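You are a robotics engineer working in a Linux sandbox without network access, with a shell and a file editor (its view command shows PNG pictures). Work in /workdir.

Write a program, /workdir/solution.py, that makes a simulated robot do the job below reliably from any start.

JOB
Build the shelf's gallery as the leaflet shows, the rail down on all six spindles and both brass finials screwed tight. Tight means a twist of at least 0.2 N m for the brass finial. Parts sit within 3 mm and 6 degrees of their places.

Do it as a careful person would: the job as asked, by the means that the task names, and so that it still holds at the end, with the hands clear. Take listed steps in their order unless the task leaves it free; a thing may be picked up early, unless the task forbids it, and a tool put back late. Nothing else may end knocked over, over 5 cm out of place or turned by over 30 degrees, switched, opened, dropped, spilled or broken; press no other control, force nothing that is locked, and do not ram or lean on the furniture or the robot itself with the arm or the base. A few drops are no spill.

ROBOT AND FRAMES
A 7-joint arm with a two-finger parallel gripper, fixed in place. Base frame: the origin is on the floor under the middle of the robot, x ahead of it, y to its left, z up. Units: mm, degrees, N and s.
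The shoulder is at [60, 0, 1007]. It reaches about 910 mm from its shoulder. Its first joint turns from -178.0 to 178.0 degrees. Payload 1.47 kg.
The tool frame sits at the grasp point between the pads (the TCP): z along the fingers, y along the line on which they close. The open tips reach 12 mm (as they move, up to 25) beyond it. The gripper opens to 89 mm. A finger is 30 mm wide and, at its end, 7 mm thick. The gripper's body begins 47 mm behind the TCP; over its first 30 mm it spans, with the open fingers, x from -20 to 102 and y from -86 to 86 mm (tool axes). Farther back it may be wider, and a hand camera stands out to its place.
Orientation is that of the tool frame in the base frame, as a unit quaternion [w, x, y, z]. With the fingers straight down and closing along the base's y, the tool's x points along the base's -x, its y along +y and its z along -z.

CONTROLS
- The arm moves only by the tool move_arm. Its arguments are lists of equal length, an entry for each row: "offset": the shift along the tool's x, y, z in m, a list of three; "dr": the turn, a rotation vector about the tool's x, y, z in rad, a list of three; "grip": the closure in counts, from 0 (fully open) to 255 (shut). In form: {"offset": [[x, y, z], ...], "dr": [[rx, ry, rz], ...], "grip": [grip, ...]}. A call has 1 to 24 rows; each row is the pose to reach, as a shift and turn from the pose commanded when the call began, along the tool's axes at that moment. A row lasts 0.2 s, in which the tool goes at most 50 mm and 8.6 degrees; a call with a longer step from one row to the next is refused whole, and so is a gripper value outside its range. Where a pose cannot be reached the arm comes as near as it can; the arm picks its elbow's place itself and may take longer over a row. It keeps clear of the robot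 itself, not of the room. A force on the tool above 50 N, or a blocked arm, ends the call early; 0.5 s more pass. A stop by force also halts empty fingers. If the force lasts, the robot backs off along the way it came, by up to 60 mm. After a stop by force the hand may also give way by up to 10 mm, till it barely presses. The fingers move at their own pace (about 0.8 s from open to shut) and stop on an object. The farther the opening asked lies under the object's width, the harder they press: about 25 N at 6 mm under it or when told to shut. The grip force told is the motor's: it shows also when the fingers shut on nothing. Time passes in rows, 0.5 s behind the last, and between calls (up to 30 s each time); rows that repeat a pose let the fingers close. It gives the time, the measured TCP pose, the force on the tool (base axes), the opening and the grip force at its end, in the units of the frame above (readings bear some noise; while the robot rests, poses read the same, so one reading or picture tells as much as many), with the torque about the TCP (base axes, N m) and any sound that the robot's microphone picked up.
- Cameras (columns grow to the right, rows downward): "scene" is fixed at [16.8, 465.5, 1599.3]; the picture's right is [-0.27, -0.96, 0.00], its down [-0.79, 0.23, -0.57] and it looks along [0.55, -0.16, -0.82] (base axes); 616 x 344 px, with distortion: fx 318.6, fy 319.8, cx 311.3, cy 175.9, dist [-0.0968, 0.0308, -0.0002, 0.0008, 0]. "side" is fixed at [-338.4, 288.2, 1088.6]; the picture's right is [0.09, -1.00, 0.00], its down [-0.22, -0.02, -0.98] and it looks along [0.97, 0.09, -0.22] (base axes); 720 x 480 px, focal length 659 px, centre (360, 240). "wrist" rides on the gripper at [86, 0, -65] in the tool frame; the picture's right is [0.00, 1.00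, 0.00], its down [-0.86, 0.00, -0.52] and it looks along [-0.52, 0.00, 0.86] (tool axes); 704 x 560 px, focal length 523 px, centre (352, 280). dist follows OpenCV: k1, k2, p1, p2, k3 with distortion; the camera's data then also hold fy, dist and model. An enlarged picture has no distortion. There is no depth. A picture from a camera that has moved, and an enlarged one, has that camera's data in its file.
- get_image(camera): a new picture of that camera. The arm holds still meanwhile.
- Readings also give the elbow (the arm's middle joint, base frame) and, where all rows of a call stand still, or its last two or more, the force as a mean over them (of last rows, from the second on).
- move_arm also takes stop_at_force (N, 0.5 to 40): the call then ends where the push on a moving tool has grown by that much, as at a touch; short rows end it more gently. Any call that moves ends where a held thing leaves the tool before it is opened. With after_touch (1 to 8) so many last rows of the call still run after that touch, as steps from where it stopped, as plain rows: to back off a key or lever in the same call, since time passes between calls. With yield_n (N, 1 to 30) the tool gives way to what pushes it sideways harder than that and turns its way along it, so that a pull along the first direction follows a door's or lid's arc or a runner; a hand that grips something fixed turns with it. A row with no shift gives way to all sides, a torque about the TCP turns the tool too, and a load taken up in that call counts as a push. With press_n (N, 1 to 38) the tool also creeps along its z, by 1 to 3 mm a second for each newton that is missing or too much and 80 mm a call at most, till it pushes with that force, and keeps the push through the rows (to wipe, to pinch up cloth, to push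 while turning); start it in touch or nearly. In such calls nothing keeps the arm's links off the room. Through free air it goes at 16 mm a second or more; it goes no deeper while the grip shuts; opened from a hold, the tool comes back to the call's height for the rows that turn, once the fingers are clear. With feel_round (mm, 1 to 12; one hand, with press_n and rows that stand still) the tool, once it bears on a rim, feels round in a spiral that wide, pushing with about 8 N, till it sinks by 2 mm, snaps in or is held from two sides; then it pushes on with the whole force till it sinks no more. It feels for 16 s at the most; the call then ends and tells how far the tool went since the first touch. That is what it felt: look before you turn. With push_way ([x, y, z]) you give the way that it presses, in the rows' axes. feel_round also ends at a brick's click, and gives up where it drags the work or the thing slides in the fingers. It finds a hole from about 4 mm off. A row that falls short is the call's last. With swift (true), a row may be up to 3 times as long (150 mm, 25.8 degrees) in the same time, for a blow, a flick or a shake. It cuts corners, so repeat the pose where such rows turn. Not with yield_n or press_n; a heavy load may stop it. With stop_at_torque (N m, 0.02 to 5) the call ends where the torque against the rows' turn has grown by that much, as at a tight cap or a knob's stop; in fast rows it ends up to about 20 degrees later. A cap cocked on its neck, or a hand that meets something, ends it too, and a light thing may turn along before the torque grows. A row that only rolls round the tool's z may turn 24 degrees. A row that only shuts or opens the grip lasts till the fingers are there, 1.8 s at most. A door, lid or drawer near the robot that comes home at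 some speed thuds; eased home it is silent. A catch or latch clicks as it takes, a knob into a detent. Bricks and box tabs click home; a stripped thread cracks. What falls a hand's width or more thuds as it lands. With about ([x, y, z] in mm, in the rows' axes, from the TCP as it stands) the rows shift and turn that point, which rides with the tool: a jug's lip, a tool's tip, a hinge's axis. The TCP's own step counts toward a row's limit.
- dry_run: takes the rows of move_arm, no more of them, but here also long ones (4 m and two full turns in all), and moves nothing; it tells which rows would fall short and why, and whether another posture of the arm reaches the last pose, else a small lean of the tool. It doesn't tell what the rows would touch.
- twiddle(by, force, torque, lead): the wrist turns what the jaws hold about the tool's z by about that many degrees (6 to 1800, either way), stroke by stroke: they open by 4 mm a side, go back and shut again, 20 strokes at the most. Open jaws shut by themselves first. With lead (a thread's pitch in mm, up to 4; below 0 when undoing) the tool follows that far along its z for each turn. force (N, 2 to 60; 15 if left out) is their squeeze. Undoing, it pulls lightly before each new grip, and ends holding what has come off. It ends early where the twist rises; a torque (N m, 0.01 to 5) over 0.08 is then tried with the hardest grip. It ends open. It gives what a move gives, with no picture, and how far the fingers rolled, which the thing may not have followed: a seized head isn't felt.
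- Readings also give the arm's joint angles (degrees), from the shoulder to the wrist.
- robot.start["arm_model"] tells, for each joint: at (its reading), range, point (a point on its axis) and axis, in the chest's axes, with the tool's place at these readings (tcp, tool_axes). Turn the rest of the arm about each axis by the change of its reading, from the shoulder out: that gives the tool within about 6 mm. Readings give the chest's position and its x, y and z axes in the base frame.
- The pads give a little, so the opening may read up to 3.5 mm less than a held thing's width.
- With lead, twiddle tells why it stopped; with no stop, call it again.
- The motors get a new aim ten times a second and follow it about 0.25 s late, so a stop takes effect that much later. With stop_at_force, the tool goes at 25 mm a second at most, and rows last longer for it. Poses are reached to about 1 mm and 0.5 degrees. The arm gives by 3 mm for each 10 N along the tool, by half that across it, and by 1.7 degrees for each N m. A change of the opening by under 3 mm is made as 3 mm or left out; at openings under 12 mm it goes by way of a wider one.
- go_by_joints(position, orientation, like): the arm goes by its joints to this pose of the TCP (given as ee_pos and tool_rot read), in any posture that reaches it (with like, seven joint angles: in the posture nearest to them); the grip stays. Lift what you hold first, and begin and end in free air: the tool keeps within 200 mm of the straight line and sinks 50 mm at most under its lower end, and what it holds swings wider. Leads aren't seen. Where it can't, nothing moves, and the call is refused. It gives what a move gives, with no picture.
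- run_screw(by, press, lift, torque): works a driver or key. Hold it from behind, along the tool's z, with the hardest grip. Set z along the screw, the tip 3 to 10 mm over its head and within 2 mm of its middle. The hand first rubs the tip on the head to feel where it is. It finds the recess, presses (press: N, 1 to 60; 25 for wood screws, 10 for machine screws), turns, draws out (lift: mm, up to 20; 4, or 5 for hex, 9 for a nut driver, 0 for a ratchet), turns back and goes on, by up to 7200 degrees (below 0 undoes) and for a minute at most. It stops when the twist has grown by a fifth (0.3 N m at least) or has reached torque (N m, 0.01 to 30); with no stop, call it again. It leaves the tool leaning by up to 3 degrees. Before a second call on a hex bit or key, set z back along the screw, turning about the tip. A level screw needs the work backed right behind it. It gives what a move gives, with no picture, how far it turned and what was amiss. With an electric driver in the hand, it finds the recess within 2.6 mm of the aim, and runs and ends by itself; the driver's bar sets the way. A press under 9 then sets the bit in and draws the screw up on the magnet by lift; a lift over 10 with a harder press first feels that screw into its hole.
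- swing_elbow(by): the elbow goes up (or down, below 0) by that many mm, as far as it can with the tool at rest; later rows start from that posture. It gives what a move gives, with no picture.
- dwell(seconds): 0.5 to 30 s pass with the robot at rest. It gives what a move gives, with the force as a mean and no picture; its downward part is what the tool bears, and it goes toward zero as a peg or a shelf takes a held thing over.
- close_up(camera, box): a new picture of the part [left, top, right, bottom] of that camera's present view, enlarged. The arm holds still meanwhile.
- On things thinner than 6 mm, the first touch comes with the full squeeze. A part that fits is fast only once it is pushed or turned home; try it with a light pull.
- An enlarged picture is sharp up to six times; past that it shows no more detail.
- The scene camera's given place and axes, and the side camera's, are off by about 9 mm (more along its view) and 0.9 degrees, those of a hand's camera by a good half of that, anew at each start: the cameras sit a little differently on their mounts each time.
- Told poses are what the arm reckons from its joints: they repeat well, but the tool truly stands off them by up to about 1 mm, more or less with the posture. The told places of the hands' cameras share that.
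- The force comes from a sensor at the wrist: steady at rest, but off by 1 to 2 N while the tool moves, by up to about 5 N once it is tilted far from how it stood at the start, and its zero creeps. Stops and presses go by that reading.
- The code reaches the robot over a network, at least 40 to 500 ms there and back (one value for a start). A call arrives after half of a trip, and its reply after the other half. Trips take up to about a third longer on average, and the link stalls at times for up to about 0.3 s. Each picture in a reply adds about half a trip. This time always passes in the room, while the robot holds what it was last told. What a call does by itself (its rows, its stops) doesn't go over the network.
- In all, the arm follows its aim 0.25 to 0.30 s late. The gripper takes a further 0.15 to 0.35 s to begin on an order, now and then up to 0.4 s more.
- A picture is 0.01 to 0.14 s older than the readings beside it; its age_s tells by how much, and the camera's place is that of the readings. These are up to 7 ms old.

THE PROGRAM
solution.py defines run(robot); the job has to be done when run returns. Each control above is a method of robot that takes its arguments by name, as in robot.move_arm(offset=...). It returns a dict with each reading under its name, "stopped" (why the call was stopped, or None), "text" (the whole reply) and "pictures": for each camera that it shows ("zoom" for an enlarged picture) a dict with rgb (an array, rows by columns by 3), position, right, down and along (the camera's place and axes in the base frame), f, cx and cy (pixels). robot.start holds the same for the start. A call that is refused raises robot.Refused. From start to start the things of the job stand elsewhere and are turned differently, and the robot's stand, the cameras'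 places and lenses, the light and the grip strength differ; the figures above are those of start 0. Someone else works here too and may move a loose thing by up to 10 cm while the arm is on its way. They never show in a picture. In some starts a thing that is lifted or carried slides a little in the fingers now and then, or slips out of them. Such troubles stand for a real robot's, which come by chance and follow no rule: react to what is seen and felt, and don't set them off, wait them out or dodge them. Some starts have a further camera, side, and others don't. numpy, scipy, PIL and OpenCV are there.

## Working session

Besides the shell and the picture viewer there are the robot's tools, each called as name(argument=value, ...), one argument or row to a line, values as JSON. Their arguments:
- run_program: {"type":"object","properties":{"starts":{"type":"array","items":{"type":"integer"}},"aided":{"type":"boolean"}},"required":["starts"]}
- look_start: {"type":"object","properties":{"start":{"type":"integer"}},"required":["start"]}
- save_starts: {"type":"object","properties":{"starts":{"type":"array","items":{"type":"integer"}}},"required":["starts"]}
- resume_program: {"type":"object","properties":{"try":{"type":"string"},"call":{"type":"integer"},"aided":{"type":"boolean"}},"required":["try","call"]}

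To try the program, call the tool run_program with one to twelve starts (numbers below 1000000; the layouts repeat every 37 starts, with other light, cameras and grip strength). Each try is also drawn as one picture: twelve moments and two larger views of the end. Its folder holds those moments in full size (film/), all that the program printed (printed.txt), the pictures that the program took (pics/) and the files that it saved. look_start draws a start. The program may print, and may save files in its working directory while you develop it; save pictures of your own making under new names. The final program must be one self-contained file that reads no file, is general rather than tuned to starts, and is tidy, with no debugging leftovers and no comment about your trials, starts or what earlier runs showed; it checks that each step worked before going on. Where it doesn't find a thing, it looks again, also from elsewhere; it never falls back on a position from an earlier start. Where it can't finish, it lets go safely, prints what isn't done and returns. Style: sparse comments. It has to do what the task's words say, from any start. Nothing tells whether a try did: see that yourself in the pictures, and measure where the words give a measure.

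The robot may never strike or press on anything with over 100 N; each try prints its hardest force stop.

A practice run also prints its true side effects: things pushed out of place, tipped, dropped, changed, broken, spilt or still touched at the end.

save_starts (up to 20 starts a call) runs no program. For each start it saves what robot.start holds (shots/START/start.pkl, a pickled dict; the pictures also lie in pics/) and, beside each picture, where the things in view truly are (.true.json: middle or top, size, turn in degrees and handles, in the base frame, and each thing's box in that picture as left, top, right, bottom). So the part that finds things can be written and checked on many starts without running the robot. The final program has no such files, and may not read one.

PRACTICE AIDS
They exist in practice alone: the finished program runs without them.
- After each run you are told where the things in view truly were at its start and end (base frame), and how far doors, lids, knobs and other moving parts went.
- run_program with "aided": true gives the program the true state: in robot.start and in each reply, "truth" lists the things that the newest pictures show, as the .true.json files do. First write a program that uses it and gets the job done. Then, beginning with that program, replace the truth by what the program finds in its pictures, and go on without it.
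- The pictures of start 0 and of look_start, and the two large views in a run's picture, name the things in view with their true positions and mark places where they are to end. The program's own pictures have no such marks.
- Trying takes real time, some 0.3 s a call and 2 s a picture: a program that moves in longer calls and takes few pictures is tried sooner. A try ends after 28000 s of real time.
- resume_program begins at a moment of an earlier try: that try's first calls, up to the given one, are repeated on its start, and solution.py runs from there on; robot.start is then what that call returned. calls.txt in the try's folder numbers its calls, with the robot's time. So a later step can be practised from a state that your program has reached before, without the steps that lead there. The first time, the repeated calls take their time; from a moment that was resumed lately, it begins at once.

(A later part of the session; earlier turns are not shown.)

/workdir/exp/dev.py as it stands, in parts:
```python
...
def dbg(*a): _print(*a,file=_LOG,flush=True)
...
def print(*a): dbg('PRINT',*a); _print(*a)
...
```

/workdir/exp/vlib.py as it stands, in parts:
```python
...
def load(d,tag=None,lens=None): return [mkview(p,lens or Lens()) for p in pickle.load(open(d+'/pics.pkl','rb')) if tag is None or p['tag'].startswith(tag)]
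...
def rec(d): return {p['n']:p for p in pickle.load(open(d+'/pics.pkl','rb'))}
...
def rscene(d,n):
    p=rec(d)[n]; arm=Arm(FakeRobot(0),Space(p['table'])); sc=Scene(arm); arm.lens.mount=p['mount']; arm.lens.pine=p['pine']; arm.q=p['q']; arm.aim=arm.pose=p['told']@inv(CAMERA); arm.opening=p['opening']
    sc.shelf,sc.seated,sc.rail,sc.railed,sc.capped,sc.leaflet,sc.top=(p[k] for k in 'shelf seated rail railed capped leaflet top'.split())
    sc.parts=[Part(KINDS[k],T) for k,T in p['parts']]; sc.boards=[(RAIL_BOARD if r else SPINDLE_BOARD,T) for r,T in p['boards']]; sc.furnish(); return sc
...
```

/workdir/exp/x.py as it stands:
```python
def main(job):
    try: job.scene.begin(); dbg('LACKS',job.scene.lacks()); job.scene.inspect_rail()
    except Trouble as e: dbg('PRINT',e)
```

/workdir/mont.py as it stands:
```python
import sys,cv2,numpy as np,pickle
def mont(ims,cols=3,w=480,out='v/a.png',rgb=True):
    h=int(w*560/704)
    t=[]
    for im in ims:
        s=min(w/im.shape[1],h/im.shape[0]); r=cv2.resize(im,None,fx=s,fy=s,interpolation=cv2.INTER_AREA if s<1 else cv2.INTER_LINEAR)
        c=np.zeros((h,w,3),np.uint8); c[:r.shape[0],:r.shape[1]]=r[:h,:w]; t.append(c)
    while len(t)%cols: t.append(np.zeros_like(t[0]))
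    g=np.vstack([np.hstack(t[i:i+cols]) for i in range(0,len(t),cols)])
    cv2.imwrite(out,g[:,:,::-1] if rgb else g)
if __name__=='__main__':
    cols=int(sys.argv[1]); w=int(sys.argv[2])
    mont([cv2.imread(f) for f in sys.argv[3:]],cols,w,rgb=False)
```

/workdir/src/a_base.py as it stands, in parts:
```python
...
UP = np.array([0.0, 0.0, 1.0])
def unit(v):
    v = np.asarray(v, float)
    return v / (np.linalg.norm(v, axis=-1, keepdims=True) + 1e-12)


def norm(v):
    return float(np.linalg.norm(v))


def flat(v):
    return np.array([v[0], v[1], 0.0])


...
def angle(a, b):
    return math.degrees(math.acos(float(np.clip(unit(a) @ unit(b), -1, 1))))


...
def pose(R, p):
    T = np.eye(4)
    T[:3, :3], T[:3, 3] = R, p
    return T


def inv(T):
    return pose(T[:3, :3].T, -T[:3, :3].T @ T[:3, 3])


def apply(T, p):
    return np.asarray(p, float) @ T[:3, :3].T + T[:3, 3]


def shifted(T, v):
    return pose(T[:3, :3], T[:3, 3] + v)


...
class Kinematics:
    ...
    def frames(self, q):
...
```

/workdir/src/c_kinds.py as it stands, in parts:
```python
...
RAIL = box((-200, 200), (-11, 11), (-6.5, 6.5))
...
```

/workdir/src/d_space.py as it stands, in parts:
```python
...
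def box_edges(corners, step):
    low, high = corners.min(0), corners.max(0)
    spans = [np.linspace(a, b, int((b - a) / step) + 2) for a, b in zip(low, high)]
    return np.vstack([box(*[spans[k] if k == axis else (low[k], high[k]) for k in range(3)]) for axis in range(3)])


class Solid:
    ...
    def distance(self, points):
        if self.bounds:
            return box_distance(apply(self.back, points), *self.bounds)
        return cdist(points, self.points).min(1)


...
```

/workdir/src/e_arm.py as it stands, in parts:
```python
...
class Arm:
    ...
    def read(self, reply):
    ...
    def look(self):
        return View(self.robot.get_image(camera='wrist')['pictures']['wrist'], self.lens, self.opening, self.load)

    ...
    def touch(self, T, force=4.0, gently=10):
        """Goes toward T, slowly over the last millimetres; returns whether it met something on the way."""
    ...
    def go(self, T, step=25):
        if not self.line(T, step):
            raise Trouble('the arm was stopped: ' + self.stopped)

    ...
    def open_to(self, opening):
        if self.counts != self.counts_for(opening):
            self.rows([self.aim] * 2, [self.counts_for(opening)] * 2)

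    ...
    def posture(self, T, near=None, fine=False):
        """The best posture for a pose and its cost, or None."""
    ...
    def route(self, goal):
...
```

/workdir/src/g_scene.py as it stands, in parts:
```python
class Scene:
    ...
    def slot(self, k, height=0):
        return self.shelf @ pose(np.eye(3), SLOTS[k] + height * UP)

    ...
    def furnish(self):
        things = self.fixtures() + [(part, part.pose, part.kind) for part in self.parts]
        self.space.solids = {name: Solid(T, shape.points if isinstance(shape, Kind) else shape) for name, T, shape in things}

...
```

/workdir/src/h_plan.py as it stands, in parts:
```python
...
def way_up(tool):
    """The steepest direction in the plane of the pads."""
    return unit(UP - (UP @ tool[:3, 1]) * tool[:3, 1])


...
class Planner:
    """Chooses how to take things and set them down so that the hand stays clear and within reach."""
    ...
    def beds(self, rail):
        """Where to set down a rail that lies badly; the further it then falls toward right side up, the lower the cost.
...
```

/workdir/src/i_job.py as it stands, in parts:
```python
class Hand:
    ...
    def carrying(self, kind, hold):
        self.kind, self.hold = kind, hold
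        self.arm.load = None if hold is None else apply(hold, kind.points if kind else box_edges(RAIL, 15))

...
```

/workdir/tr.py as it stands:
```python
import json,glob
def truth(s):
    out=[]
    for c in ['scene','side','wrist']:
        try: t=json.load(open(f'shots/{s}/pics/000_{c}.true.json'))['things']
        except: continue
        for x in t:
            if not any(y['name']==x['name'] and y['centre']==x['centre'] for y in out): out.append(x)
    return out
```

View /workdir/runs/035_start36/film.png

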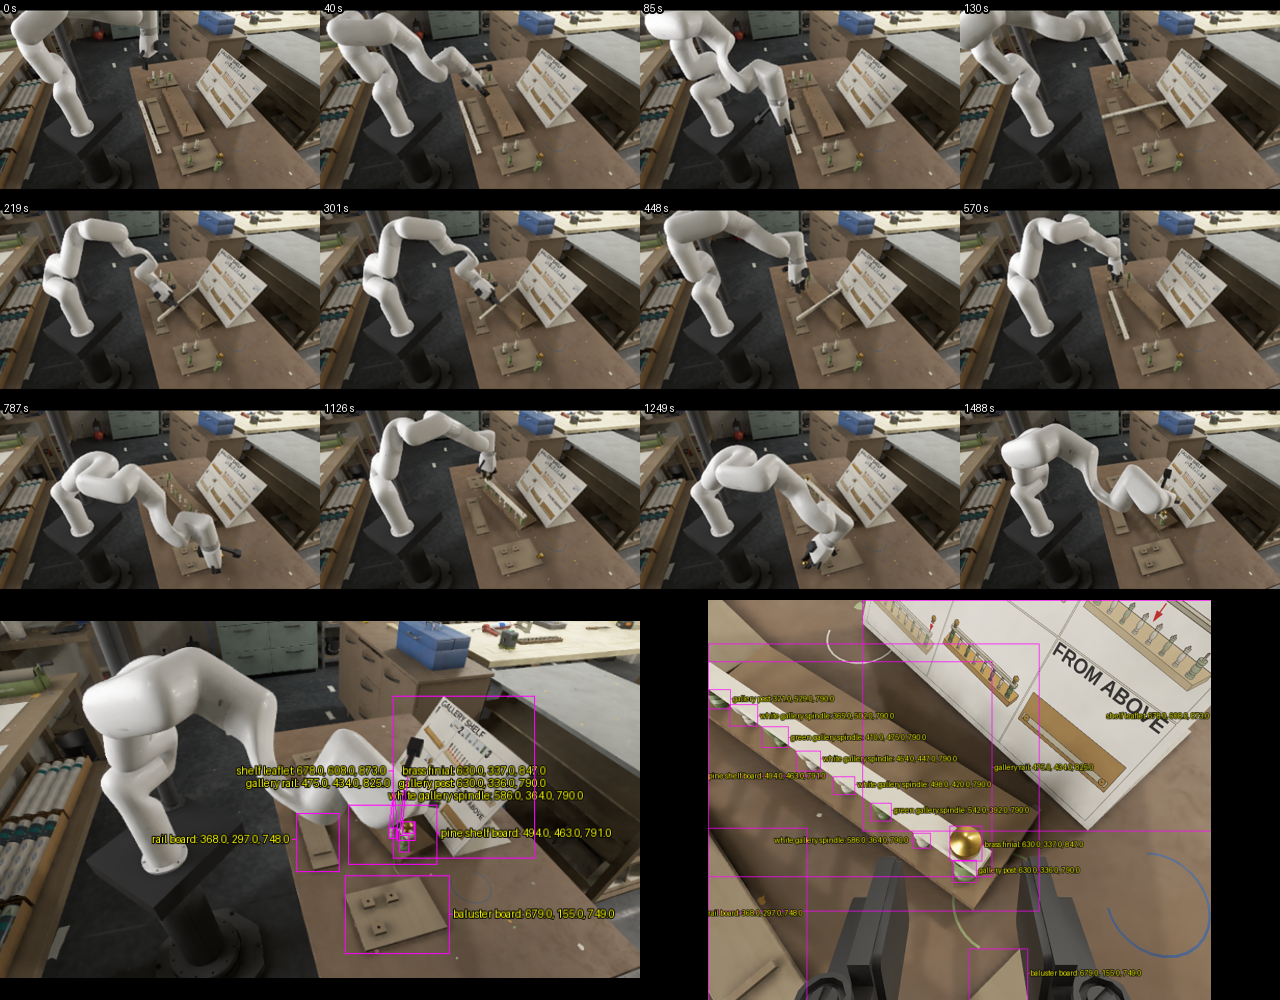

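```bash
cd /workdir && cat > /tmp/t36.py <<'E'
exec(open('exp/vlib.py').read())
R=rec('runs/035_start36')
for n in sorted(R):
    if n>70: break
    t=R[n]['truth'] or []
    print(n,[(x['name'][:4],np.round(x['centre']),x.get('yaw')) for x in t if 'pine' in x['name']])
E
python3 /tmp/t36.py; sed -n 40,62p runs/035_start36/calls.txt; cat runs/035_start36/printed.txt; grep -c . runs/035_start36/log.txt; sed -n 1,40p runs/035_start36/log.txt | cut -c1-150 | grep -n "sound\|REFUSED"
```

```text
3 [('pine', array([474., 403., 791.]), -45.0)]
5 [('pine', array([474., 403., 791.]), -45.0)]
7 [('pine', array([474., 403., 791.]), -45.0)]
9 [('pine', array([474., 403., 791.]), -45.0)]
11 [('pine', array([474., 403., 791.]), -45.0)]
13 [('pine', array([474., 403., 791.]), -45.0)]
15 [('pine', array([474., 403., 791.]), -45.0)]
17 [('pine', array([474., 403., 791.]), -45.0)]
19 [('pine', array([474., 403., 791.]), -45.0)]
21 [('pine', array([474., 403., 791.]), -45.0)]
23 [('pine', array([474., 403., 791.]), -45.0)]
25 [('pine', array([474., 403., 791.]), -45.0)]
27 [('pine', array([474., 403., 791.]), -45.0)]
29 [('pine', array([474., 403., 791.]), -45.0)]
31 [('pine', array([474., 403., 791.]), -45.0)]
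33 [('pine', array([474., 403., 791.]), -45.0)]
35 [('pine', array([474., 403., 791.]), -45.0)]
37 [('pine', array([474., 403., 791.]), -45.0)]
39 [('pine', array([474., 403., 791.]), -45.0)]
41 [('pine', array([474., 403., 791.]), -45.0)]
45 [('pine', array([474., 403., 791.]), -45.0)]
53 [('pine', array([489., 466., 791.]), -31.0)]
63 [('pine', array([489., 466., 791.]), -31.0)]
65 [('pine', array([489., 466., 791.]), -31.0)]
67 [('pine', array([489., 466., 791.]), -31.0)]
69 [('pine', array([489., 466., 791.]), -31.0)]
40 84.8 s go_by_joints
41 84.9 s get_image
42 93.9 s move_arm
43 96.0 s go_by_joints
44 97.0 s go_by_joints
45 97.2 s get_image
46 98.1 s move_arm
47 102.0 s move_arm
48 103.9 s move_arm
49 106.2 s move_arm
50 107.6 s go_by_joints
51 109.6 s go_by_joints
52 110.7 s go_by_joints
53 110.8 s get_image
54 112.0 s go_by_joints
55 112.9 s move_arm
56 115.9 s move_arm
57 117.5 s move_arm
58 120.2 s move_arm
59 121.8 s move_arm
60 123.3 s move_arm
61 124.4 s go_by_joints
62 127.3 s go_by_joints
the gallery is built
435
```

```bash
cd /workdir && W=170 ./lg 035_start49 | grep -v "take_stock\|audit\|put_away\|survey\|REFUSED" | grep -B12 -A2 "did not close" | grep -v "^--\|^! " | cut -c1-170 | head -80
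```

```text
< fit_rail (T[378.8 151.2 752.4] z[-0.7  -0.71 -0.  ] 0.89)  14s
> handle_rail
< fit_rail (T[378.3 150.2 750.9] z[-0.31 -0.32  0.89] 0.92)  13s
< inspect_rail None T[378.3 150.2 750.9] z[-0.31 -0.32  0.89] 28s
< rail_grasp (inf None)  
< rail_grasp (207.79 G(psi0 lean27 x25 z26 open28.0 w22))  
#42 2  p [441.5  19.8 911.9] F [-0.1  0.   0.1] w 28.0 
hover fit share 0.51 d [-0.    0.38 -0.  ] r [-0.   -0.    0.06] [45]
#46 1  p [371.  106.8 823. ] F [-0.2  0.2  0. ] w 28.0 
#47 17 {'sf': 4.0} p [387.7 124.5 773.4] F [-0.3  0.   0. ] w 28.0 
#48 2  p [387.9 124.4 773.8] F [0.  0.  0.9] w 12.8 
#49 2  p [387.9 124.4 773.8] F [-0.3  0.3  0. ] w 28.5 
PRINT looking again: the fingers did not close on it
#50 13 {'sf': 8} p [370.6 106.8 823.1] F [-0.2  0.1  0. ] w 28.5 
< track_shelf True share 0.84 d [ 5.   -0.05  0.15] r [ 0.    0.   -0.06] [53, 55, 57] 4s
standing post 0.64 share 0.97 d [-0.35  0.71  0.64] r [ 0.07 -0.59  0.  ] [266]
> handle_rail
< track_shelf True share 0.59 d [ 0.72  0.07 -0.54] r [ 0.    0.   -0.09] [269, 271, 273] 
< fit_rail (T[381.3 153.  751.1] z[-0.31 -0.32  0.89] 0.90)  10s
< inspect_rail None T[381.3 153.  751.1] z[-0.31 -0.32  0.89] 18s
< rail_grasp (213.81 G(psi0 lean27 x-55 z24 open28.0 w22))  
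#284 2  p [247.3 215.5 913.6] F [0.3 0.8 0.3] w 27.5 
hover fit share 0.50 d [-0.   -0.04  0.  ] r [0.   0.   0.02] [287]
#288 1  p [396.3  88.9 821.7] F [0.  0.9 0.4] w 27.5 
#289 16 {'sf': 4.0} p [413.6 107.2 772.1] F [0.1 0.9 0.4] w 27.5 
#290 2  p [413.7 107.1 773. ] F [-0.9  0.3  3.7] w 12.8 
#291 2  p [413.8 107.1 772.1] F [0.4 1.1 0.7] w 28.0 
PRINT looking again: the fingers did not close on it
#292 13 {'sf': 8} p [395.6  89.7 821.1] F [0.  1.  0.4] w 28.0 
< track_shelf True share 0.71 d [4.89 0.07 0.32] r [ 0.    0.   -0.02] [295, 297, 299] 
> handle_rail
< track_shelf True share 0.78 d [ 4.82  0.15 -0.13] r [0.   0.   0.03] [313, 315, 317] 
< fit_rail (T[384.8 156.1 751. ] z[ 0.31  0.32 -0.89] 0.86)  
< inspect_rail None T[384.8 156.1 751. ] z[-0.31 -0.32  0.89] 11s
< rail_grasp (inf None)  
< rail_grasp (234.17 G(psi0 lean27 x0 z27 open31.0 w22))  
#328 2  p [441.1  30.9 913.1] F [0.  0.7 0.3] w 31.2 
hover fit share 0.51 d [-0.   -0.06 -0.  ] r [ 0.    0.   -0.01] [331]
#332 1  p [358.7 130.  824.7] F [0.  0.6 0.6] w 31.2 
#333 17 {'sf': 4.0} p [376.2 147.9 775.5] F [0.  0.6 0.4] w 31.2 
#334 2  p [376.5 147.9 776.8] F [-1.5 -0.4  7.7] w 15.2 
#335 2  p [376.8 147.8 776.9] F [-0.2  0.8  0.4] w 31.2 
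PRINT looking again: the fingers did not close on it
#336 13 {'sf': 8} p [359.2 130.1 824.3] F [-0.2  0.7  0.4] w 31.2 
#337 3  p [359.5 130.  887.4] F [-0.1  0.6  0.3] w 31.2 
> handle_rail
< track_shelf True share 0.81 d [ 4.68  0.18 -0.29] r [0.   0.   0.03] [357, 359, 361] 
< fit_rail (T[389.2 160.4 750.9] z[-0.31 -0.32  0.9 ] 0.84)  7s
< inspect_rail None T[389.2 160.4 750.9] z[-0.31 -0.32  0.9 ] 15s
< rail_grasp (inf None)  
< rail_grasp (239.06 G(psi0 lean26 x-55 z26 open28.0 w22))  
#372 2  p [455.3  28.4 912.3] F [0.1 0.6 0.2] w 28.5 
hover fit share 0.51 d [ 0.   -0.82 -0.03] r [ 0.01 -0.   -0.03] [375]
#376 1  p [404.2  96.4 823.1] F [0.1 0.8 0.4] w 28.5 
#377 17 {'sf': 4.0} p [421.2 114.7 774.4] F [0.  0.7 0.4] w 28.5 
#378 2  p [421.1 114.6 774.5] F [-0.1  0.3  1.2] w 13.1 
#379 2  p [421.1 114.6 774.6] F [0.3 0.7 0.6] w 28.0 
PRINT looking again: the fingers did not close on it
#380 13 {'sf': 8} p [404.1  97.4 823. ] F [0.2 0.7 0.2] w 28.0 
< track_shelf True share 0.59 d [ 0.63 -0.14  0.27] r [ 0.    0.   -0.03] [383, 385, 387] 
```

```bash
cd /workdir && grep -n "^def \|^class " src/b_vision.py src/f_find.py && sed -n '/^def rail_contour/,/^def rail_pattern/p' src/f_find.py; sed -n '/^def fit_rail/,/^$/p;/^def fit_held_rail/,/^$/p' src/f_find.py; sed -n '/^def fit(/,/^def /p' src/b_vision.py
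```

```text
src/b_vision.py:6:class Lens:
src/b_vision.py:14:class View:
src/b_vision.py:80:def ramp(x, low, high):
src/b_vision.py:84:def lookup(image, uv):
src/b_vision.py:89:def sample(image, uv):
src/b_vision.py:94:def paint(shape, outlines):
src/b_vision.py:101:def silhouette(view, T, pieces):
src/b_vision.py:105:def box(x, y, z):
src/b_vision.py:109:def ring(r, z, n=48):
src/b_vision.py:114:def lathe(profile, n=48):
src/b_vision.py:118:def mirrored(half):
src/b_vision.py:122:def tip_reach(opening):
src/b_vision.py:127:def finger_pieces(opening):
src/b_vision.py:133:def outline(view, T, pieces, step):
src/b_vision.py:161:def find_edges(view, uv, normals, tint, reach):
src/b_vision.py:185:def fit(place, spreads, views, contour, reaches):
src/b_vision.py:223:def nudged(T, x):
src/b_vision.py:228:def slid(T, x):
src/b_vision.py:233:class Plan:
src/b_vision.py:279:def surround(layer, weight, x, y, width):
src/f_find.py:3:class Part:
src/f_find.py:16:def hole_contour(view, T, centres, radius):
src/f_find.py:26:def visible(view, T, contour, space=None, skip=()):
src/f_find.py:38:def fit_block(views, T0, corners, tint, reaches, spreads=(6, 6, 1.5, 3), space=None, skip=()):
src/f_find.py:44:def fit_part(views, part, reaches, spreads=(5, 5, 5, 12, 12), space=None, skip=()):
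src/f_find.py:50:def fit_held(view, kind, hold):
src/f_find.py:83:def find_row(views, level, seated, railed):
src/f_find.py:106:def hole_centres(view, row):
src/f_find.py:129:def calibrate(views, row):
src/f_find.py:144:def rail_pattern(plan, level):
src/f_find.py:150:def rail_contour(view, T):
src/f_find.py:164:def rail_sections(views, T):
src/f_find.py:187:def fit_rail(views, T0, space=None):
src/f_find.py:202:def fit_held_rail(view, hold):
src/f_find.py:211:def find_table(plan, table):
src/f_find.py:229:def within(outline, P):
src/f_find.py:234:def find_leaflet(plan, table, shelf):
src/f_find.py:245:def find_boards(plan, table, taken, rail):
src/f_find.py:262:def templates(view, kind, R, P, scale, size):
src/f_find.py:271:def guesses(tint):
src/f_find.py:281:def best_guesses(layers, tint, around, reach, table):
src/f_find.py:311:def identify(views, layers, tint, around, table, space):
src/f_find.py:321:def find_parts(views, known, table, top, space=None):
def rail_contour(view, T):
    """The rail's outline, the edge between the two long faces that show, and its end holes."""
    eye, half = apply(inv(T), view.eye), RAIL.max(0)
    corner = np.sign(eye) * half
    contour = [(*outline(view, T, [RAIL], 3), 'white')]
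    if np.all(np.abs(eye[1:]) - half[1:] > 0.12 * norm(eye[1:])):
        points = box(np.arange(-195, 196, 4), [corner[1]], [corner[2]])
        along = view.project(apply(T, points + [1, 0, 0])) - view.project(apply(T, points))
        seen = view.inside(view.project(apply(T, points)), 4)
        contour.append((points[seen], unit(along[seen])[:, ::-1] * [1, -1], None))
    ends = [P for P in SLOTS[::7] + [0, 0, corner[2]] if angle(eye - P, corner * UP) < 60]
    return contour + [hole_contour(view, T, ends, HOLE_RADIUS + 0.3)]


def rail_sections(views, T):
    """Poses near T, rolled and shifted across, in which the rail's long edges lie on edges in the pictures."""
    span = np.arange(-24, 24.1, 0.5)
    grid = apply(T, box(np.arange(-190, 191, 10), span, span)).reshape(39, len(span) ** 2, 3)
    sections = []
    for view in views:
        uv = view.project(grid)[view.sees(grid[:, len(span) ** 2 // 2], 20)]
        if len(uv) > 4:
            slope = np.hypot(*np.gradient(view.logs.mean(2)))
            edges = np.sqrt(sample(slope, uv)).sum(0).reshape(len(span), -1)
            sections.append((edges - cv2.blur(edges, (11, 11)), apply(inv(T), view.eye)))
    shifts = box([0], span[26:-26], span[26:-26])
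    rated = []
    for roll in range(0, 180, 5):
        corners = RAIL[:4] @ turn([1, 0, 0], roll).T
        score = np.zeros(len(shifts))
        for edges, eye in sections:
            for corner in sorted(corners, key=lambda c: -c[1:] @ eye[1:])[:3]:
                score += sample(edges, ((shifts + corner)[None, :, :0:-1] + 24) * 2)[0]
        rated.append((score.max(), nudged(T, [*shifts[score.argmax()], roll])))
    return [T] + [start for _, start in sorted(rated, key=lambda r: -r[0])[:10]]


def fit_rail(views, T0, space=None):
    """The rail's pose near T0, whatever its roll, and the share of its edges that show."""
    def fitted(start, reaches, edges):
        return fit(lambda x: nudged(start, x), (8, 8, 8, 25, 3, 3), views,
                   lambda view, T: visible(view, T, rail_contour(view, T)[:edges], space, ['rail']), reaches)

    def best_near(*poses):
        return max((fitted(start, (2, 1.2, 0.8, 0.7), 3) for T in poses for start in rail_sections(views, T)), key=lambda r: r[1])

    best = best_near(T0, fitted(T0, (7, 4, 2), 1)[0])
    if best[1] < 0.8:
        best = best_near(best[0], *(nudged(T0, [0, 0, 0, 0, deg]) for deg in (-2, -1, 1, 2)))
    return best


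def fit_held_rail(view, hold):
    """The rail's pose in the fingers and the share of its edges that show; its ends are out of sight."""
    def fitted(start):
        T, share = fit(lambda x: view.tool @ nudged(start, x), (0.01, 0.5, 3, 0.3, 3, 0.5), [view], rail_contour, (3, 1.5, 0.8, 0.5))
        return inv(view.tool) @ T, share
    starts = [turned(shifted(hold, z * UP), turn([0, 1, 0], deg), hold[:3, 3]) for z in (0, 5) for deg in (0, 6, -6, 14, -14)]
    return max(map(fitted, starts), key=lambda r: r[1] - 0.002 * sum(gap(r[0], hold)))


def find_table(plan, table):
    """The outline of as much of the table's top as the pictures show: the rectangle with the clearest border."""
    brown = cv2.blur(plan.layer(lambda view: view.colour('brown'), table), (7, 7))
    kernel, options = np.ones((11, 11), np.uint8), []
    for level in (0.15, 0.25, 0.35, 0.45, 0.6, 0.75):
        mask = cv2.morphologyEx((brown > level).astype(np.uint8), cv2.MORPH_OPEN, kernel)
        _, labels, stats, _ = cv2.connectedComponentsWithStats(mask)
        large = (stats[:, 4] * plan.CELL ** 2 > 20000)[labels] & (mask > 0)
        if large.any():
            corners = cv2.boxPoints(cv2.minAreaRect(plan.grid[large][:, :2].astype(np.float32)))
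            inside = plan.cover(np.eye(4), np.column_stack([corners, np.zeros(4)]))
            border = 2.0 * inside - cv2.erode(inside, kernel) - cv2.dilate(inside, kernel)
            options.append((np.sum(border * brown), corners))
    if not options:
        raise Trouble('the table does not show')
    return max(options, key=lambda o: o[0])[1]


def within(outline, P):
    """How far a point lies inside an outline."""
    return cv2.pointPolygonTest(outline, (float(P[0]), float(P[1])), True)


def find_leaflet(plan, table, shelf):
    def paper(view):
        size = int(14 * view.scale(view.on_level(view.centre, table))) | 1
        return cv2.morphologyEx(view.colour('white'), cv2.MORPH_CLOSE, np.ones((size, size), np.uint8))
    white = plan.layer(paper, table)
    terms = [(white, 0.6, (-205, 205, 3, 25)), (white, 0.4, (-205, 205, 25, 100)), (white, -1, (-210, 210, -25, -3)),
             (white, -0.1, (-240, -213, -10, 25)), (white, -0.1, (213, 240, -10, 25))]
    T, score = plan.match(terms, table, bearing(shelf[:3, 3]) - 90 + np.arange(-70, 71, 1.5))
    return T if score > 0.6 else None


def find_boards(plan, table, taken, rail):
    """The boards that show, as corners and pose; taken is where none can lie, rail where one may be hidden."""
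    level = table + BOARD_HEIGHT
    grey = plan.layer(lambda view: view.colour('grey') + 0.8 * view.colour('white'), level)
    boards = []
    for corners in (SPINDLE_BOARD, SPINDLE_BOARD, RAIL_BOARD):
        x, y, _ = corners.max(0)
        inner = np.where(rail, 0.6, grey * (1 - taken)).astype(np.float32)
        outer = np.where(rail | taken, 0.3, grey).astype(np.float32)
        T, score = plan.match([(inner, 1, (-x, x, -y, y))] + surround(outer, -1, x, y, 12), level, range(0, 180, 2))
        T, share = fit_block(plan.views, T, corners, 'grey', (5, 2.5, 1.5), (6, 6, 1, 3))
        if score > 0.1 and share > 0.25:
            boards.append((corners, T))
            taken = taken | plan.cover(T, corners)
    return boards


def templates(view, kind, R, P, scale, size):
    """A part's silhouette and the band round it, drawn at scale pixels per millimetre."""
    shrink = scale / view.scale(P)
    shapes = [(view.project(apply(pose(R, P), p)) - view.project(P)) * shrink + size for p in kind.rough]
    inside = paint((2 * size + 1,) * 2, shapes)
    band = cv2.dilate(inside, np.ones((7, 7), np.uint8)) - cv2.dilate(inside, np.ones((3, 3), np.uint8))
    return inside.astype(np.float32), band.astype(np.float32)


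def guesses(tint):
    """The ways in which a part of that colour may rest: kind, turn and height of its middle above the support."""
    for kind in (WHITE, GREEN, POST, FINIAL):
        if kind.tint == tint:
            yield kind, np.eye(3), -kind.foot + (10 if kind in (WHITE, GREEN) else 0)
            for tilt in kind.tilts:
                for deg in range(0, 180, 15) if kind.reversible else range(0, 360, 30):
                    yield kind, turn(UP, deg) @ turn([0, 1, 0], tilt), kind.resting_height(tilt)


def best_guesses(layers, tint, around, reach, table):
    """The parts of that colour near a point that explain most of the pictures, and how well they do."""
    scale, size = 0.7, 32
    half = size + int((reach + 30) * scale)
    span = np.arange(-reach, reach + 1, 1.5)
    grid = box(span, span, (0, BOARD_HEIGHT, SHELF_HEIGHT)).reshape(len(span), -1, 3) + [around[0], around[1], table]
    patches = []
    for view, (evidence, own, unknown) in layers.items():
        if view.inside(view.project(around), -20 * view.scale(around)):
            shrink = scale / view.scale(around)
            M = np.column_stack([np.eye(2) * shrink, half - view.project(around) * shrink])
            evidence, own, unknown = (cv2.warpAffine(a, M, (2 * half + 1,) * 2) for a in (evidence, own, unknown))
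            patches.append((view, M, (evidence * unknown, own * unknown, unknown)))
    found = []
    for kind, R, height in guesses(tint) if patches else ():
        score = seen = whole = 0
        for view, M, (evidence, own, known) in patches:
            inside, band = templates(view, kind, R, np.array([around[0], around[1], table + 5 + height]), scale, size)
            uv = view.project(grid + height * UP) @ M[:, :2].T + M[:, 2] - size
            gain, spill, area = (cv2.matchTemplate(a, b, cv2.TM_CCORR) for a, b in ((evidence, inside), (own, band), (known, inside)))
            score = score + sample(gain - 0.8 * spill * area / band.sum(), uv)
            seen, whole = seen + sample(area, uv), max(whole, inside.sum())
        if kind.pegged and R[2, 2] == 1:
            score = score * (grid[..., 2] == table + BOARD_HEIGHT)
        i = np.unravel_index(np.argmax(score), grid.shape[:2])
        found.append((score[i], Part(kind, pose(R, grid[i] + height * UP)), score[i] / max(seen[i], whole)))
    found.sort(key=lambda f: -f[0])
    return [(part, quality) for score, part, quality in found[:8] if score > 0.7 * found[0][0] and quality > 0.15]


def identify(views, layers, tint, around, table, space):
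    """The part of that colour near a point, or None."""
    options = best_guesses(layers, tint, around, 40, table)
    options = options and best_guesses(layers, tint, options[0][0].centre, 10, table)
    fits = [(*fit_part(views, part, (4, 2, 1.2), space=space), quality) for part, quality in options]
    fits = [(share + 0.3 * quality, part) for part, share, quality in fits
            if share > (0.38 if tint == 'brass' else 0.5) + 1.2 * max(0, 0.35 - quality)]
    return max(fits, key=lambda f: f[0])[1] if fits else None


def find_parts(views, known, table, top, space=None):
    """The loose turned parts in the pictures; known lists the pose and pieces of what isn't one."""
    unknown = {view: view.free.astype(np.float32) for view in views}

    def explain(T, pieces, margin):
        for view in views:
            unknown[view] *= 1 - cv2.dilate(silhouette(view, T, pieces), np.ones((int(2 * margin * view.scale(T[:3, 3])) | 1,) * 2, np.uint8))

    for T, pieces in known:
        explain(T, pieces, 3)
    parts = []
    for tint in ('green', 'brass', 'white'):
        seeds, layers = [], {}
        for view in views:
            own = view.colour(tint)
            other = np.max([view.colour(t) for t in ('green', 'brass', 'white') if t != tint], 0)
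            layers[view] = (2 * own - 1 + other * (1 - own), own, unknown[view])
            scale = view.scale(view.on_level(view.centre, table + 35))
            own = cv2.resize(own * unknown[view], None, fx=0.5 / scale, fy=0.5 / scale, interpolation=cv2.INTER_AREA)
            blob = cv2.GaussianBlur(own, (0, 0), 2.2) - cv2.GaussianBlur(own, (0, 0), 8)
            for v, u in np.argwhere((blob > 0.25) & (blob == cv2.dilate(blob, np.ones((7, 7), np.uint8)))):
                seeds.append((blob[v, u], view, (np.array([u, v]) + 0.5) * 2 * scale - 0.5))
        failed = []
        for _, view, uv in sorted(seeds, key=lambda seed: -seed[0]):
            around = view.on_level(uv, table + (15 if tint == 'brass' else 35))
            while lookup(unknown[view], uv) and within(top, around) > -25 and not any(norm(around - P) < 15 for P in failed):
                part = identify(views, layers, tint, around, table, space)
                if part and within(top, part.centre) > -5 and all(norm(part.centre - p.centre) > 10 for p in parts):
                    parts.append(part)
                    explain(part.pose, part.kind.rough, 2)
                else:
                    failed.append(around)
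    return parts
def fit_rail(views, T0, space=None):
    """The rail's pose near T0, whatever its roll, and the share of its edges that show."""
    def fitted(start, reaches, edges):
        return fit(lambda x: nudged(start, x), (8, 8, 8, 25, 3, 3), views,
                   lambda view, T: visible(view, T, rail_contour(view, T)[:edges], space, ['rail']), reaches)

def fit_held_rail(view, hold):
    """The rail's pose in the fingers and the share of its edges that show; its ends are out of sight."""
    def fitted(start):
        T, share = fit(lambda x: view.tool @ nudged(start, x), (0.01, 0.5, 3, 0.3, 3, 0.5), [view], rail_contour, (3, 1.5, 0.8, 0.5))
        return inv(view.tool) @ T, share
    starts = [turned(shifted(hold, z * UP), turn([0, 1, 0], deg), hold[:3, 3]) for z in (0, 5) for deg in (0, 6, -6, 14, -14)]
    return max(map(fitted, starts), key=lambda r: r[1] - 0.002 * sum(gap(r[0], hold)))

def fit(place, spreads, views, contour, reaches):
    """Moves a model's contours onto the pictures' edges.

    place(x) is the model's pose and spreads the range expected of x; contour(view, T) lists
    (points, normals, tint); reaches are the search ranges in mm. Returns the pose and the
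    share of the contour that lies on an edge.
    """
    x = np.zeros(len(spreads))
    prior = np.diag(1 / np.square(np.array(spreads, float)))
    for reach in list(reaches) + [None]:
        T = place(x)
        nearby = [T] + [place(x + d) for d in np.eye(len(x)) * 1e-3]
        misses, slopes, weights, hits = [], [], [], []
        for view in views:
            for points, normals, tint in contour(view, T):
                if len(points) < 3:
                    continue
                uv = np.array([view.project(apply(M, points)) for M in nearby])
                scale = view.scale(apply(T, points.mean(0)))
                pixels = max((reach or reaches[-1]) * scale, 2.0)
                offset, strength = find_edges(view, uv[0], normals, tint, pixels)
                spread = max(0.3 * pixels, 0.6)
                misses.append(offset / spread)
                slopes.append(np.sum((uv[1:] - uv[0]) * normals, 2).T / 1e-3 / spread)
                weights.append(0.3 * ramp(strength, 0.02, 0.1))
                hits.append((np.abs(offset) < max(1.0, 0.35 * scale)) & (strength > 0.03))
        if not hits:
            return T, 0.0
        if reach is None:
            return T, np.concatenate(hits).sum() / max(sum(map(len, hits)), 12)
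        r, J, weight = np.concatenate(misses), np.vstack(slopes), np.concatenate(weights)
        move = np.zeros(len(x))
        for soft in (4.0, 3.0, 2.0, 1.6, 1.6):
            w = weight / (1 + ((J @ move - r) / soft) ** 2) ** 2
            move = np.linalg.solve(J.T @ (J * w[:, None]) + prior, J.T @ (w * r) - prior @ x)
        x += move


def nudged(T, x):
```

```bash
cd /workdir && cat > /tmp/moves.py <<'E'
import pickle,glob,numpy as np
for f in sorted(glob.glob('runs/0[23]*/pics.pkl')):
    try: R=pickle.load(open(f,'rb'))
    except Exception: continue
    last={}; out=[]
    for p in R:
        for x in p.get('truth') or []:
            nm=x['name']
            if any(k in nm for k in ('pine','board','leaflet')):
                c=np.array(x['centre']); 
                if nm in last and np.linalg.norm(c-last[nm][0])>8: out.append('%s n%d-%d %.0fmm %s'%(nm,last[nm][1],p['n'],np.linalg.norm(c-last[nm][0]),(x.get('yaw') or 0)-(last[nm][2] or 0)))
                last[nm]=(c,p['n'],x.get('yaw'))
    if out: print(f[5:-9],out[:4])
E
python3 /tmp/moves.py; ls -d runs/*start36 runs/*start29 runs/*start66
```

```text
029_start50 ['rail board n228-251 11mm 1.0']
035_start36 ['pine shelf board n45-53 65mm 14.0']
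runs/009_start29
runs/010_start36
runs/021_start29
runs/021_start36
runs/022_start29
runs/022_start36
runs/023_start29
runs/023_start36
runs/025_start29
runs/035_start36
runs/035_start66
```

```bash
cd /workdir && cat resume.py build.sh && cat > solution.py <<'E'
def run(robot):
    r=robot.get_image(camera='scene')
    print(r['ee_pos'],[(x['name'],x['centre'],x.get('yaw'),x.get('size')) for x in r['truth'] if x['name'] in('pine shelf board','gallery rail')])
    robot.get_image(camera='wrist')
E
```

```text
# python3 resume.py RUN LOOK_N exp/x.py : dev build whose main() starts from the scene recorded at that look
import sys,pickle,base64,subprocess,re
d,n,x=sys.argv[1],int(sys.argv[2]),sys.argv[3]
p={p['n']:p for p in pickle.load(open(f'runs/{d}/pics.pkl','rb'))}[n]; p.pop('truth')
st=pickle.load(open('shots/0/start.pkl','rb')); p['model']={k:st[k] for k in ('arm_model','chest position')}
open('/tmp/res.py','w').write(f'''
import base64 as _b
_P=_pk.loads(_b.b64decode({base64.b64encode(pickle.dumps(p))!r})); _N[0]={sys.argv[4] if len(sys.argv)>4 else n}
_oldinit=Job.__init__
def _init(self,robot):
    robot.start=dict(_P['model'],**robot.start); _oldinit(self,robot); p=_P; sc=self.scene; K={{k.name:k for k in (WHITE,GREEN,POST,FINIAL)}}
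    self.arm.lens.mount,self.arm.lens.pine,self.space.table=p['mount'],p['pine'],p['table']
    sc.shelf,sc.seated,sc.rail,sc.railed,sc.capped,sc.leaflet,sc.top=(p[k] for k in 'shelf seated rail railed capped leaflet top'.split())
    sc.parts=[Part(K[k],T) for k,T in p['parts']]; sc.boards=[(RAIL_BOARD if r else SPINDLE_BOARD,T) for r,T in p['boards']]; sc.furnish()
    self.rail_ready=p.get('ready',True); self.tight=p.get('tight',set())
    if p['hold'] is not None:
        self.hand.carrying(K.get(p['kind']),p['hold']); self.hand.width=p.get('width') or 2*self.hand.kind.radius; self.arm.counts=255
Job.__init__=_init
'''+open(x).read())
subprocess.run(['./build.sh','dev','/tmp/res.py'])
#!/bin/bash
# ./build.sh            -> final solution.py ; ./build.sh dev [exp/x.py] -> with logging
cd /workdir; cat src/[a-y]_*.py > solution.py
[ "$1" = dev ] && cat exp/dev.py $2 >> solution.py
python3 -m py_compile solution.py && wc -l solution.py
```

resume_program(
  try="035_start36",
  call=50,
  aided=true,
)

```text
start 36: the program crashed; ended at 108 s after 1 calls; force stops 0; side effects: gallery rail is still touched; picture: runs/036_start36/film.png
truly, at the start (base frame, mm): pine shelf board middle [474.0, 403.0, 791.0], turned -45.0 degrees; white gallery spindle middle [162.0, 594.0, 787.0], turned -45.0 degrees; green gallery spindle middle [212.0, 545.0, 787.0], turned -45.0 degrees; white gallery spindle middle [205.0, 636.0, 787.0], turned -45.0 degrees; gallery post middle [268.0, 641.0, 777.0], turned 68.0 degrees; white gallery spindle middle [615.0, 142.0, 787.0], turned -45.0 degrees; green gallery spindle middle [665.0, 92.0, 787.0], turned -45.0 degrees; white gallery spindle middle [658.0, 184.0, 787.0], turned -45.0 degrees; gallery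 post middle [779.0, 132.0, 768.0], turned 88.0 degrees; gallery rail middle [369.0, 208.0, 746.0], turned 138.0 degrees; brass finial middle [156.0, 541.0, 761.0], turned 35.0 degrees; brass finial middle [775.0, 195.0, 761.0], turned -21.0 degrees; rail board middle [368.0, 297.0, 748.0], turned -45.0 degrees; spindle board middle [226.0, 608.0, 749.0], turned -45.0 degrees
truly, at the end (base frame, mm): pine shelf board middle [474.0, 403.0, 791.0], turned -45.0 degrees; white gallery spindle middle [162.0, 594.0, 787.0], turned -45.0 degrees; green gallery spindle middle [212.0, 545.0, 787.0], turned -45.0 degrees; white gallery spindle middle [205.0, 636.0, 787.0], turned -45.0 degrees; gallery post middle [268.0, 641.0, 777.0], turned 68.0 degrees; white gallery spindle middle [615.0, 142.0, 787.0], turned -45.0 degrees; green gallery spindle middle [665.0, 92.0, 787.0], turned -45.0 degrees; white gallery spindle middle [658.0, 184.0, 787.0], turned -45.0 degrees; gallery post middle [779.0, 132.0, 768.0], turned 88.0 degrees; gallery rail middle [369.0, 208.0, 847.0], turned 138.0 degrees; brass finial middle [156.0, 541.0, 761.0], turned 35.0 degrees; brass finial middle [775.0, 195.0, 761.0], turned -21.0 degrees; rail board middle [368.0, 297.0, 748.0], turned -45.0 degrees; baluster board middle [679.0, 156.0, 749.0], turned -45.0 degrees; spindle board middle [226.0, 608.0, 749.0], turned -45.0 degrees
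Traceback (most recent call last):
  File "solution.py", line 3, in run
    print(r['ee_pos'],[(x['name'],x['centre'],x.get('yaw'),x.get('size')) for x in r['truth'] if x['name'] in('pine shelf board','gallery rail')])
          ~^^^^^^^^^^
KeyError: 'ee_pos'
```

resume_program(
  try="035_start36",
  call=51,
  aided=true,
)

```text
start 36: the program crashed; ended at 110 s after 1 calls; force stops 0; side effects: gallery rail is still touched; picture: runs/037_start36/film.png
truly, at the start (base frame, mm): pine shelf board middle [474.0, 403.0, 791.0], turned -45.0 degrees; white gallery spindle middle [162.0, 594.0, 787.0], turned -45.0 degrees; green gallery spindle middle [212.0, 545.0, 787.0], turned -45.0 degrees; white gallery spindle middle [205.0, 636.0, 787.0], turned -45.0 degrees; gallery post middle [268.0, 641.0, 777.0], turned 68.0 degrees; white gallery spindle middle [615.0, 142.0, 787.0], turned -45.0 degrees; green gallery spindle middle [665.0, 92.0, 787.0], turned -45.0 degrees; white gallery spindle middle [658.0, 184.0, 787.0], turned -45.0 degrees; gallery post middle [779.0, 132.0, 768.0], turned 88.0 degrees; gallery rail middle [369.0, 208.0, 746.0], turned 138.0 degrees; brass finial middle [156.0, 541.0, 761.0], turned 35.0 degrees; brass finial middle [775.0, 195.0, 761.0], turned -21.0 degrees; rail board middle [368.0, 297.0, 748.0], turned -45.0 degrees; spindle board middle [226.0, 608.0, 749.0], turned -45.0 degrees
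truly, at the end (base frame, mm): pine shelf board middle [489.0, 466.0, 791.0], turned -31.0 degrees; white gallery spindle middle [160.0, 594.0, 787.0], turned -43.0 degrees; green gallery spindle middle [211.0, 547.0, 787.0], turned -43.0 degrees; white gallery spindle middle [201.0, 638.0, 787.0], turned -43.0 degrees; gallery post middle [265.0, 644.0, 777.0], turned 70.0 degrees; white gallery spindle middle [615.0, 142.0, 787.0], turned -45.0 degrees; green gallery spindle middle [665.0, 92.0, 787.0], turned -45.0 degrees; white gallery spindle middle [658.0, 184.0, 787.0], turned -45.0 degrees; gallery post middle [779.0, 132.0, 768.0], turned 88.0 degrees; gallery rail middle [451.0, 370.0, 862.0], turned -142.0 degrees; brass finial middle [156.0, 540.0, 761.0], turned -40.0 degrees; brass finial middle [775.0, 195.0, 761.0], turned -21.0 degrees; rail board middle [368.0, 297.0, 748.0], turned -45.0 degrees; spindle board middle [223.0, 611.0, 749.0], turned -43.0 degrees; baluster board middle [679.0, 156.0, 749.0], turned -45.0 degrees; shelf leaflet middle [678.0, 608.0, 873.0], turned -45.0 degrees
Traceback (most recent call last):
  File "solution.py", line 3, in run
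    print(r['ee_pos'],[(x['name'],x['centre'],x.get('yaw'),x.get('size')) for x in r['truth'] if x['name'] in('pine shelf board','gallery rail')])
          ~^^^^^^^^^^
KeyError: 'ee_pos'
```

```bash
cd /workdir && cat > solution.py <<'E'
def run(robot):
    r=robot.start
    print(r['ee_pos'],r['tool_rot'],r['joint angles'],r['text'])
E
cat > /tmp/t36.py <<'E'
exec(open('exp/vlib.py').read())
d='runs/035_start36'
sc=rscene(d,45); pl=Planner(sc); arm=sc.arm; R=rec(d)
print('q45',R[45]['q'],'q53',R[53]['q'])
hold=R[53]['hold']; beds=pl.beds(sc.rail); tool=sc.rail@inv(hold); sc.rail=None; sc.furnish()
arm.load=apply(hold,box_edges(RAIL,15)); arm.opening=22
arm.q,_=arm.posture(shifted(tool,55*UP),arm.q,True)
way=[arm.q]+arm.route(R[53]['q'])
for q in way: print(q, arm.model.frames(q)[0,-1][:3,3])
for t in np.linspace(0,1,21):
    T=arm.model.frames(way[1]+t*(way[2]-way[1]))[0,-1]; P=apply(T,arm.load)
    print('%.2f'%t,T[:3,3],'low %.0f'%P[:,2].min(),[round(sc.space.solids[('rod',k)].distance(P).min()) for k in (0,7)],apply(T@hold,[[-200,0,0],[200,0,0]]).round().ravel())
print(sc.slot(0)[:3,3],sc.slot(7)[:3,3])
E
python3 /tmp/t36.py
```

```text
q45 [ 40.6  -5.4   1.7 149.5   0.   36.2  83.9] q53 [ 67.9  35.1   1.  107.  -54.1  80.   55.6]
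[ 43.41  -5.45  -1.23 149.52  -0.36  36.14  84.  ] [329.16 243.73 824.43]
[ 42.99 -11.82  -0.78 146.87  -0.36  45.16  84.  ] [329.16 243.73 869.51]
[ 70.18  27.85  -1.08 107.69 -52.21  83.55  50.  ] [394.69 351.21 877.6 ]
[ 67.9  35.1   1.  107.  -54.1  80.   55.6] [394.69 351.21 816.18]
0.00 [329.16 243.73 869.51] low 840 [181, 156] [520.  74. 847. 220. 340. 846.]
0.05 [328.87 246.97 867.21] low 833 [191, 138] [533.  93. 851. 212. 332. 840.]
0.10 [329.13 249.97 865.05] low 827 [201, 120] [545. 113. 856. 206. 324. 834.]
0.15 [329.95 252.8  863.07] low 821 [210, 100] [557. 134. 859. 201. 315. 829.]
0.20 [331.33 255.55 861.31] low 817 [218, 79] [567. 155. 863. 198. 305. 825.]
0.25 [333.27 258.32 859.78] low 813 [223, 59] [576. 177. 866. 196. 295. 821.]
0.30 [335.75 261.19 858.53] low 809 [227, 39] [584. 200. 868. 196. 285. 819.]
0.35 [338.74 264.26 857.56] low 807 [230, 22] [591. 222. 870. 198. 275. 817.]
0.40 [342.2  267.59 856.92] low 805 [231, 18] [597. 246. 872. 201. 266. 815.]
0.45 [346.08 271.28 856.61] low 805 [230, 26] [602. 269. 873. 206. 257. 815.]
0.50 [350.32 275.4  856.65] low 805 [228, 37] [605. 292. 874. 212. 249. 816.]
0.55 [354.86 280.02 857.06] low 806 [225, 52] [608. 316. 874. 219. 241. 817.]
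0.60 [359.62 285.19 857.84] low 808 [221, 69] [609. 339. 874. 227. 235. 819.]
0.65 [364.51 290.98 859.  ] low 811 [216, 85] [610. 362. 874. 236. 230. 822.]
0.70 [369.46 297.43 860.55] low 814 [211, 100] [610. 385. 873. 245. 226. 826.]
0.75 [374.36 304.57 862.47] low 819 [205, 115] [608. 408. 872. 255. 224. 831.]
0.80 [379.12 312.43 864.78] low 824 [198, 128] [606. 430. 872. 266. 223. 837.]
0.85 [383.64 321.02 867.46] low 831 [191, 140] [603. 452. 871. 276. 224. 843.]
0.90 [387.81 330.36 870.5 ] low 837 [184, 151] [600. 474. 869. 287. 226. 850.]
0.95 [391.52 340.43 873.88] low 845 [177, 161] [595. 496. 868. 297. 229. 858.]
1.00 [394.69 351.21 877.6 ] low 853 [169, 171] [590. 517. 867. 306. 235. 866.]
[320.97 506.12 761.63] [578.4  248.78 761.63]
```

resume_program(
  try="035_start36",
  call=51,
  aided=true,
)

```text
start 36: the program ran to its end; ended at 110 s after 0 calls; force stops 0; side effects: gallery rail is still touched; picture: runs/038_start36/film.png
truly, at the start (base frame, mm): pine shelf board middle [474.0, 403.0, 791.0], turned -45.0 degrees; white gallery spindle middle [162.0, 594.0, 787.0], turned -45.0 degrees; green gallery spindle middle [212.0, 545.0, 787.0], turned -45.0 degrees; white gallery spindle middle [205.0, 636.0, 787.0], turned -45.0 degrees; gallery post middle [268.0, 641.0, 777.0], turned 68.0 degrees; white gallery spindle middle [615.0, 142.0, 787.0], turned -45.0 degrees; green gallery spindle middle [665.0, 92.0, 787.0], turned -45.0 degrees; white gallery spindle middle [658.0, 184.0, 787.0], turned -45.0 degrees; gallery post middle [779.0, 132.0, 768.0], turned 88.0 degrees; gallery rail middle [369.0, 208.0, 746.0], turned 138.0 degrees; brass finial middle [156.0, 541.0, 761.0], turned 35.0 degrees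; brass finial middle [775.0, 195.0, 761.0], turned -21.0 degrees; rail board middle [368.0, 297.0, 748.0], turned -45.0 degrees; spindle board middle [226.0, 608.0, 749.0], turned -45.0 degrees
truly, at the end (base frame, mm): pine shelf board middle [489.0, 466.0, 791.0], turned -31.0 degrees; white gallery spindle middle [160.0, 594.0, 787.0], turned -43.0 degrees; green gallery spindle middle [211.0, 547.0, 787.0], turned -43.0 degrees; white gallery spindle middle [201.0, 638.0, 787.0], turned -43.0 degrees; gallery post middle [265.0, 644.0, 777.0], turned 70.0 degrees; white gallery spindle middle [615.0, 142.0, 787.0], turned -45.0 degrees; green gallery spindle middle [665.0, 92.0, 787.0], turned -45.0 degrees; white gallery spindle middle [658.0, 184.0, 787.0], turned -45.0 degrees; gallery post middle [779.0, 132.0, 768.0], turned 88.0 degrees; gallery rail middle [451.0, 370.0, 862.0], turned -142.0 degrees; brass finial middle [156.0, 540.0, 761.0], turned -40.0 degrees; brass finial middle [775.0, 195.0, 761.0], turned -21.0 degrees; rail board middle [368.0, 297.0, 748.0], turned -45.0 degrees; spindle board middle [223.0, 611.0, 749.0], turned -43.0 degrees; baluster board middle [679.0, 156.0, 749.0], turned -45.0 degrees; shelf leaflet middle [678.0, 608.0, 873.0], turned -45.0 degrees
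[394.2, 351.6, 876.7] [0.462, 0.8, 0.331, 0.191] [68.3, 28.0, 1.2, 107.6, -52.9, 84.2, 50.4] time: 109.6
ee_pos: [394.2, 351.6, 876.7]
tool_rot: [0.462, 0.8, 0.331, 0.191]
wrist_force: [-1.1, 0.5, -0.9]
ft_torque: [-0.07, -0.09, 0.03]
width: 22.3
grasp_force: 27.9
joint angles: [68.3, 28.0, 1.2, 107.6, -52.9, 84.2, 50.4]
elbow: [126.9, 171.0, 1241.2]
chest position: [-0.1, 0.1, 1007.1]
chest axes: [[1.0, 0.0001, 0.0], [-0.0001, 1.0, 0.0], [0.0, 0.0, 1.0]]
```

```bash
cd /workdir && cat > exp/x.py <<'E'
def main(job):
    arm,hand=job.arm,job.hand
    def show(tag):
        v=arm.look(); r=[x for x in _TRUTH[0] if x['name']=='gallery rail']
        dbg(tag,v.n,r and (r[0]['centre'],r[0].get('size')),arm.pose[:3,3],arm.force,arm.opening)
    dbg('lean',angle(arm.aim[:3,2],-UP)); show('landed')
    arm.open_to(hand.width+3.2); hand.carrying(None,None); show('open')
    d=-unit(flat(arm.aim[:3,2]))
    for i in range(4):
        arm.touch(shifted(arm.aim,3.5*d),6,14); show('back')
    arm.open_to(hand.width+7); show('open')
    for i in range(3):
        arm.go(shifted(arm.aim,6*way_up(arm.aim)),15); show('out')
E
python3 resume.py 035_start36 101 exp/x.py 103
```

```text
2245 solution.py
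```

resume_program(
  try="035_start36",
  call=103,
  aided=true,
)

```text
start 36: the program ran to its end; ended at 226 s after 19 calls; force stops 0; side effects: none; picture: runs/039_start36/film.png
truly, at the start (base frame, mm): pine shelf board middle [474.0, 403.0, 791.0], turned -45.0 degrees; white gallery spindle middle [162.0, 594.0, 787.0], turned -45.0 degrees; green gallery spindle middle [212.0, 545.0, 787.0], turned -45.0 degrees; white gallery spindle middle [205.0, 636.0, 787.0], turned -45.0 degrees; gallery post middle [268.0, 641.0, 777.0], turned 68.0 degrees; white gallery spindle middle [615.0, 142.0, 787.0], turned -45.0 degrees; green gallery spindle middle [665.0, 92.0, 787.0], turned -45.0 degrees; white gallery spindle middle [658.0, 184.0, 787.0], turned -45.0 degrees; gallery post middle [779.0, 132.0, 768.0], turned 88.0 degrees; gallery rail middle [369.0, 208.0, 746.0], turned 138.0 degrees; brass finial middle [156.0, 541.0, 761.0], turned 35.0 degrees; brass finial middle [775.0, 195.0, 761.0], turned -21.0 degrees; rail board middle [368.0, 297.0, 748.0], turned -45.0 degrees; spindle board middle [226.0, 608.0, 749.0], turned -45.0 degrees
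truly, at the end (base frame, mm): pine shelf board middle [489.0, 466.0, 791.0], turned -31.0 degrees; white gallery spindle middle [160.0, 594.0, 787.0], turned -43.0 degrees; green gallery spindle middle [211.0, 547.0, 787.0], turned -43.0 degrees; white gallery spindle middle [201.0, 638.0, 787.0], turned -43.0 degrees; gallery post middle [265.0, 644.0, 777.0], turned 70.0 degrees; white gallery spindle middle [615.0, 142.0, 787.0], turned -45.0 degrees; green gallery spindle middle [665.0, 92.0, 787.0], turned -45.0 degrees; white gallery spindle middle [658.0, 184.0, 787.0], turned -45.0 degrees; gallery post middle [779.0, 132.0, 768.0], turned 88.0 degrees; gallery rail middle [465.0, 434.0, 773.0], turned -112.0 degrees; brass finial middle [156.0, 540.0, 761.0], turned -40.0 degrees; brass finial middle [775.0, 195.0, 761.0], turned -21.0 degrees; rail board middle [368.0, 297.0, 748.0], turned -45.0 degrees; spindle board middle [223.0, 611.0, 749.0], turned -43.0 degrees; shelf leaflet middle [678.0, 608.0, 873.0], turned -45.0 degrees; baluster board middle [679.0, 156.0, 749.0], turned -45.0 degrees
```

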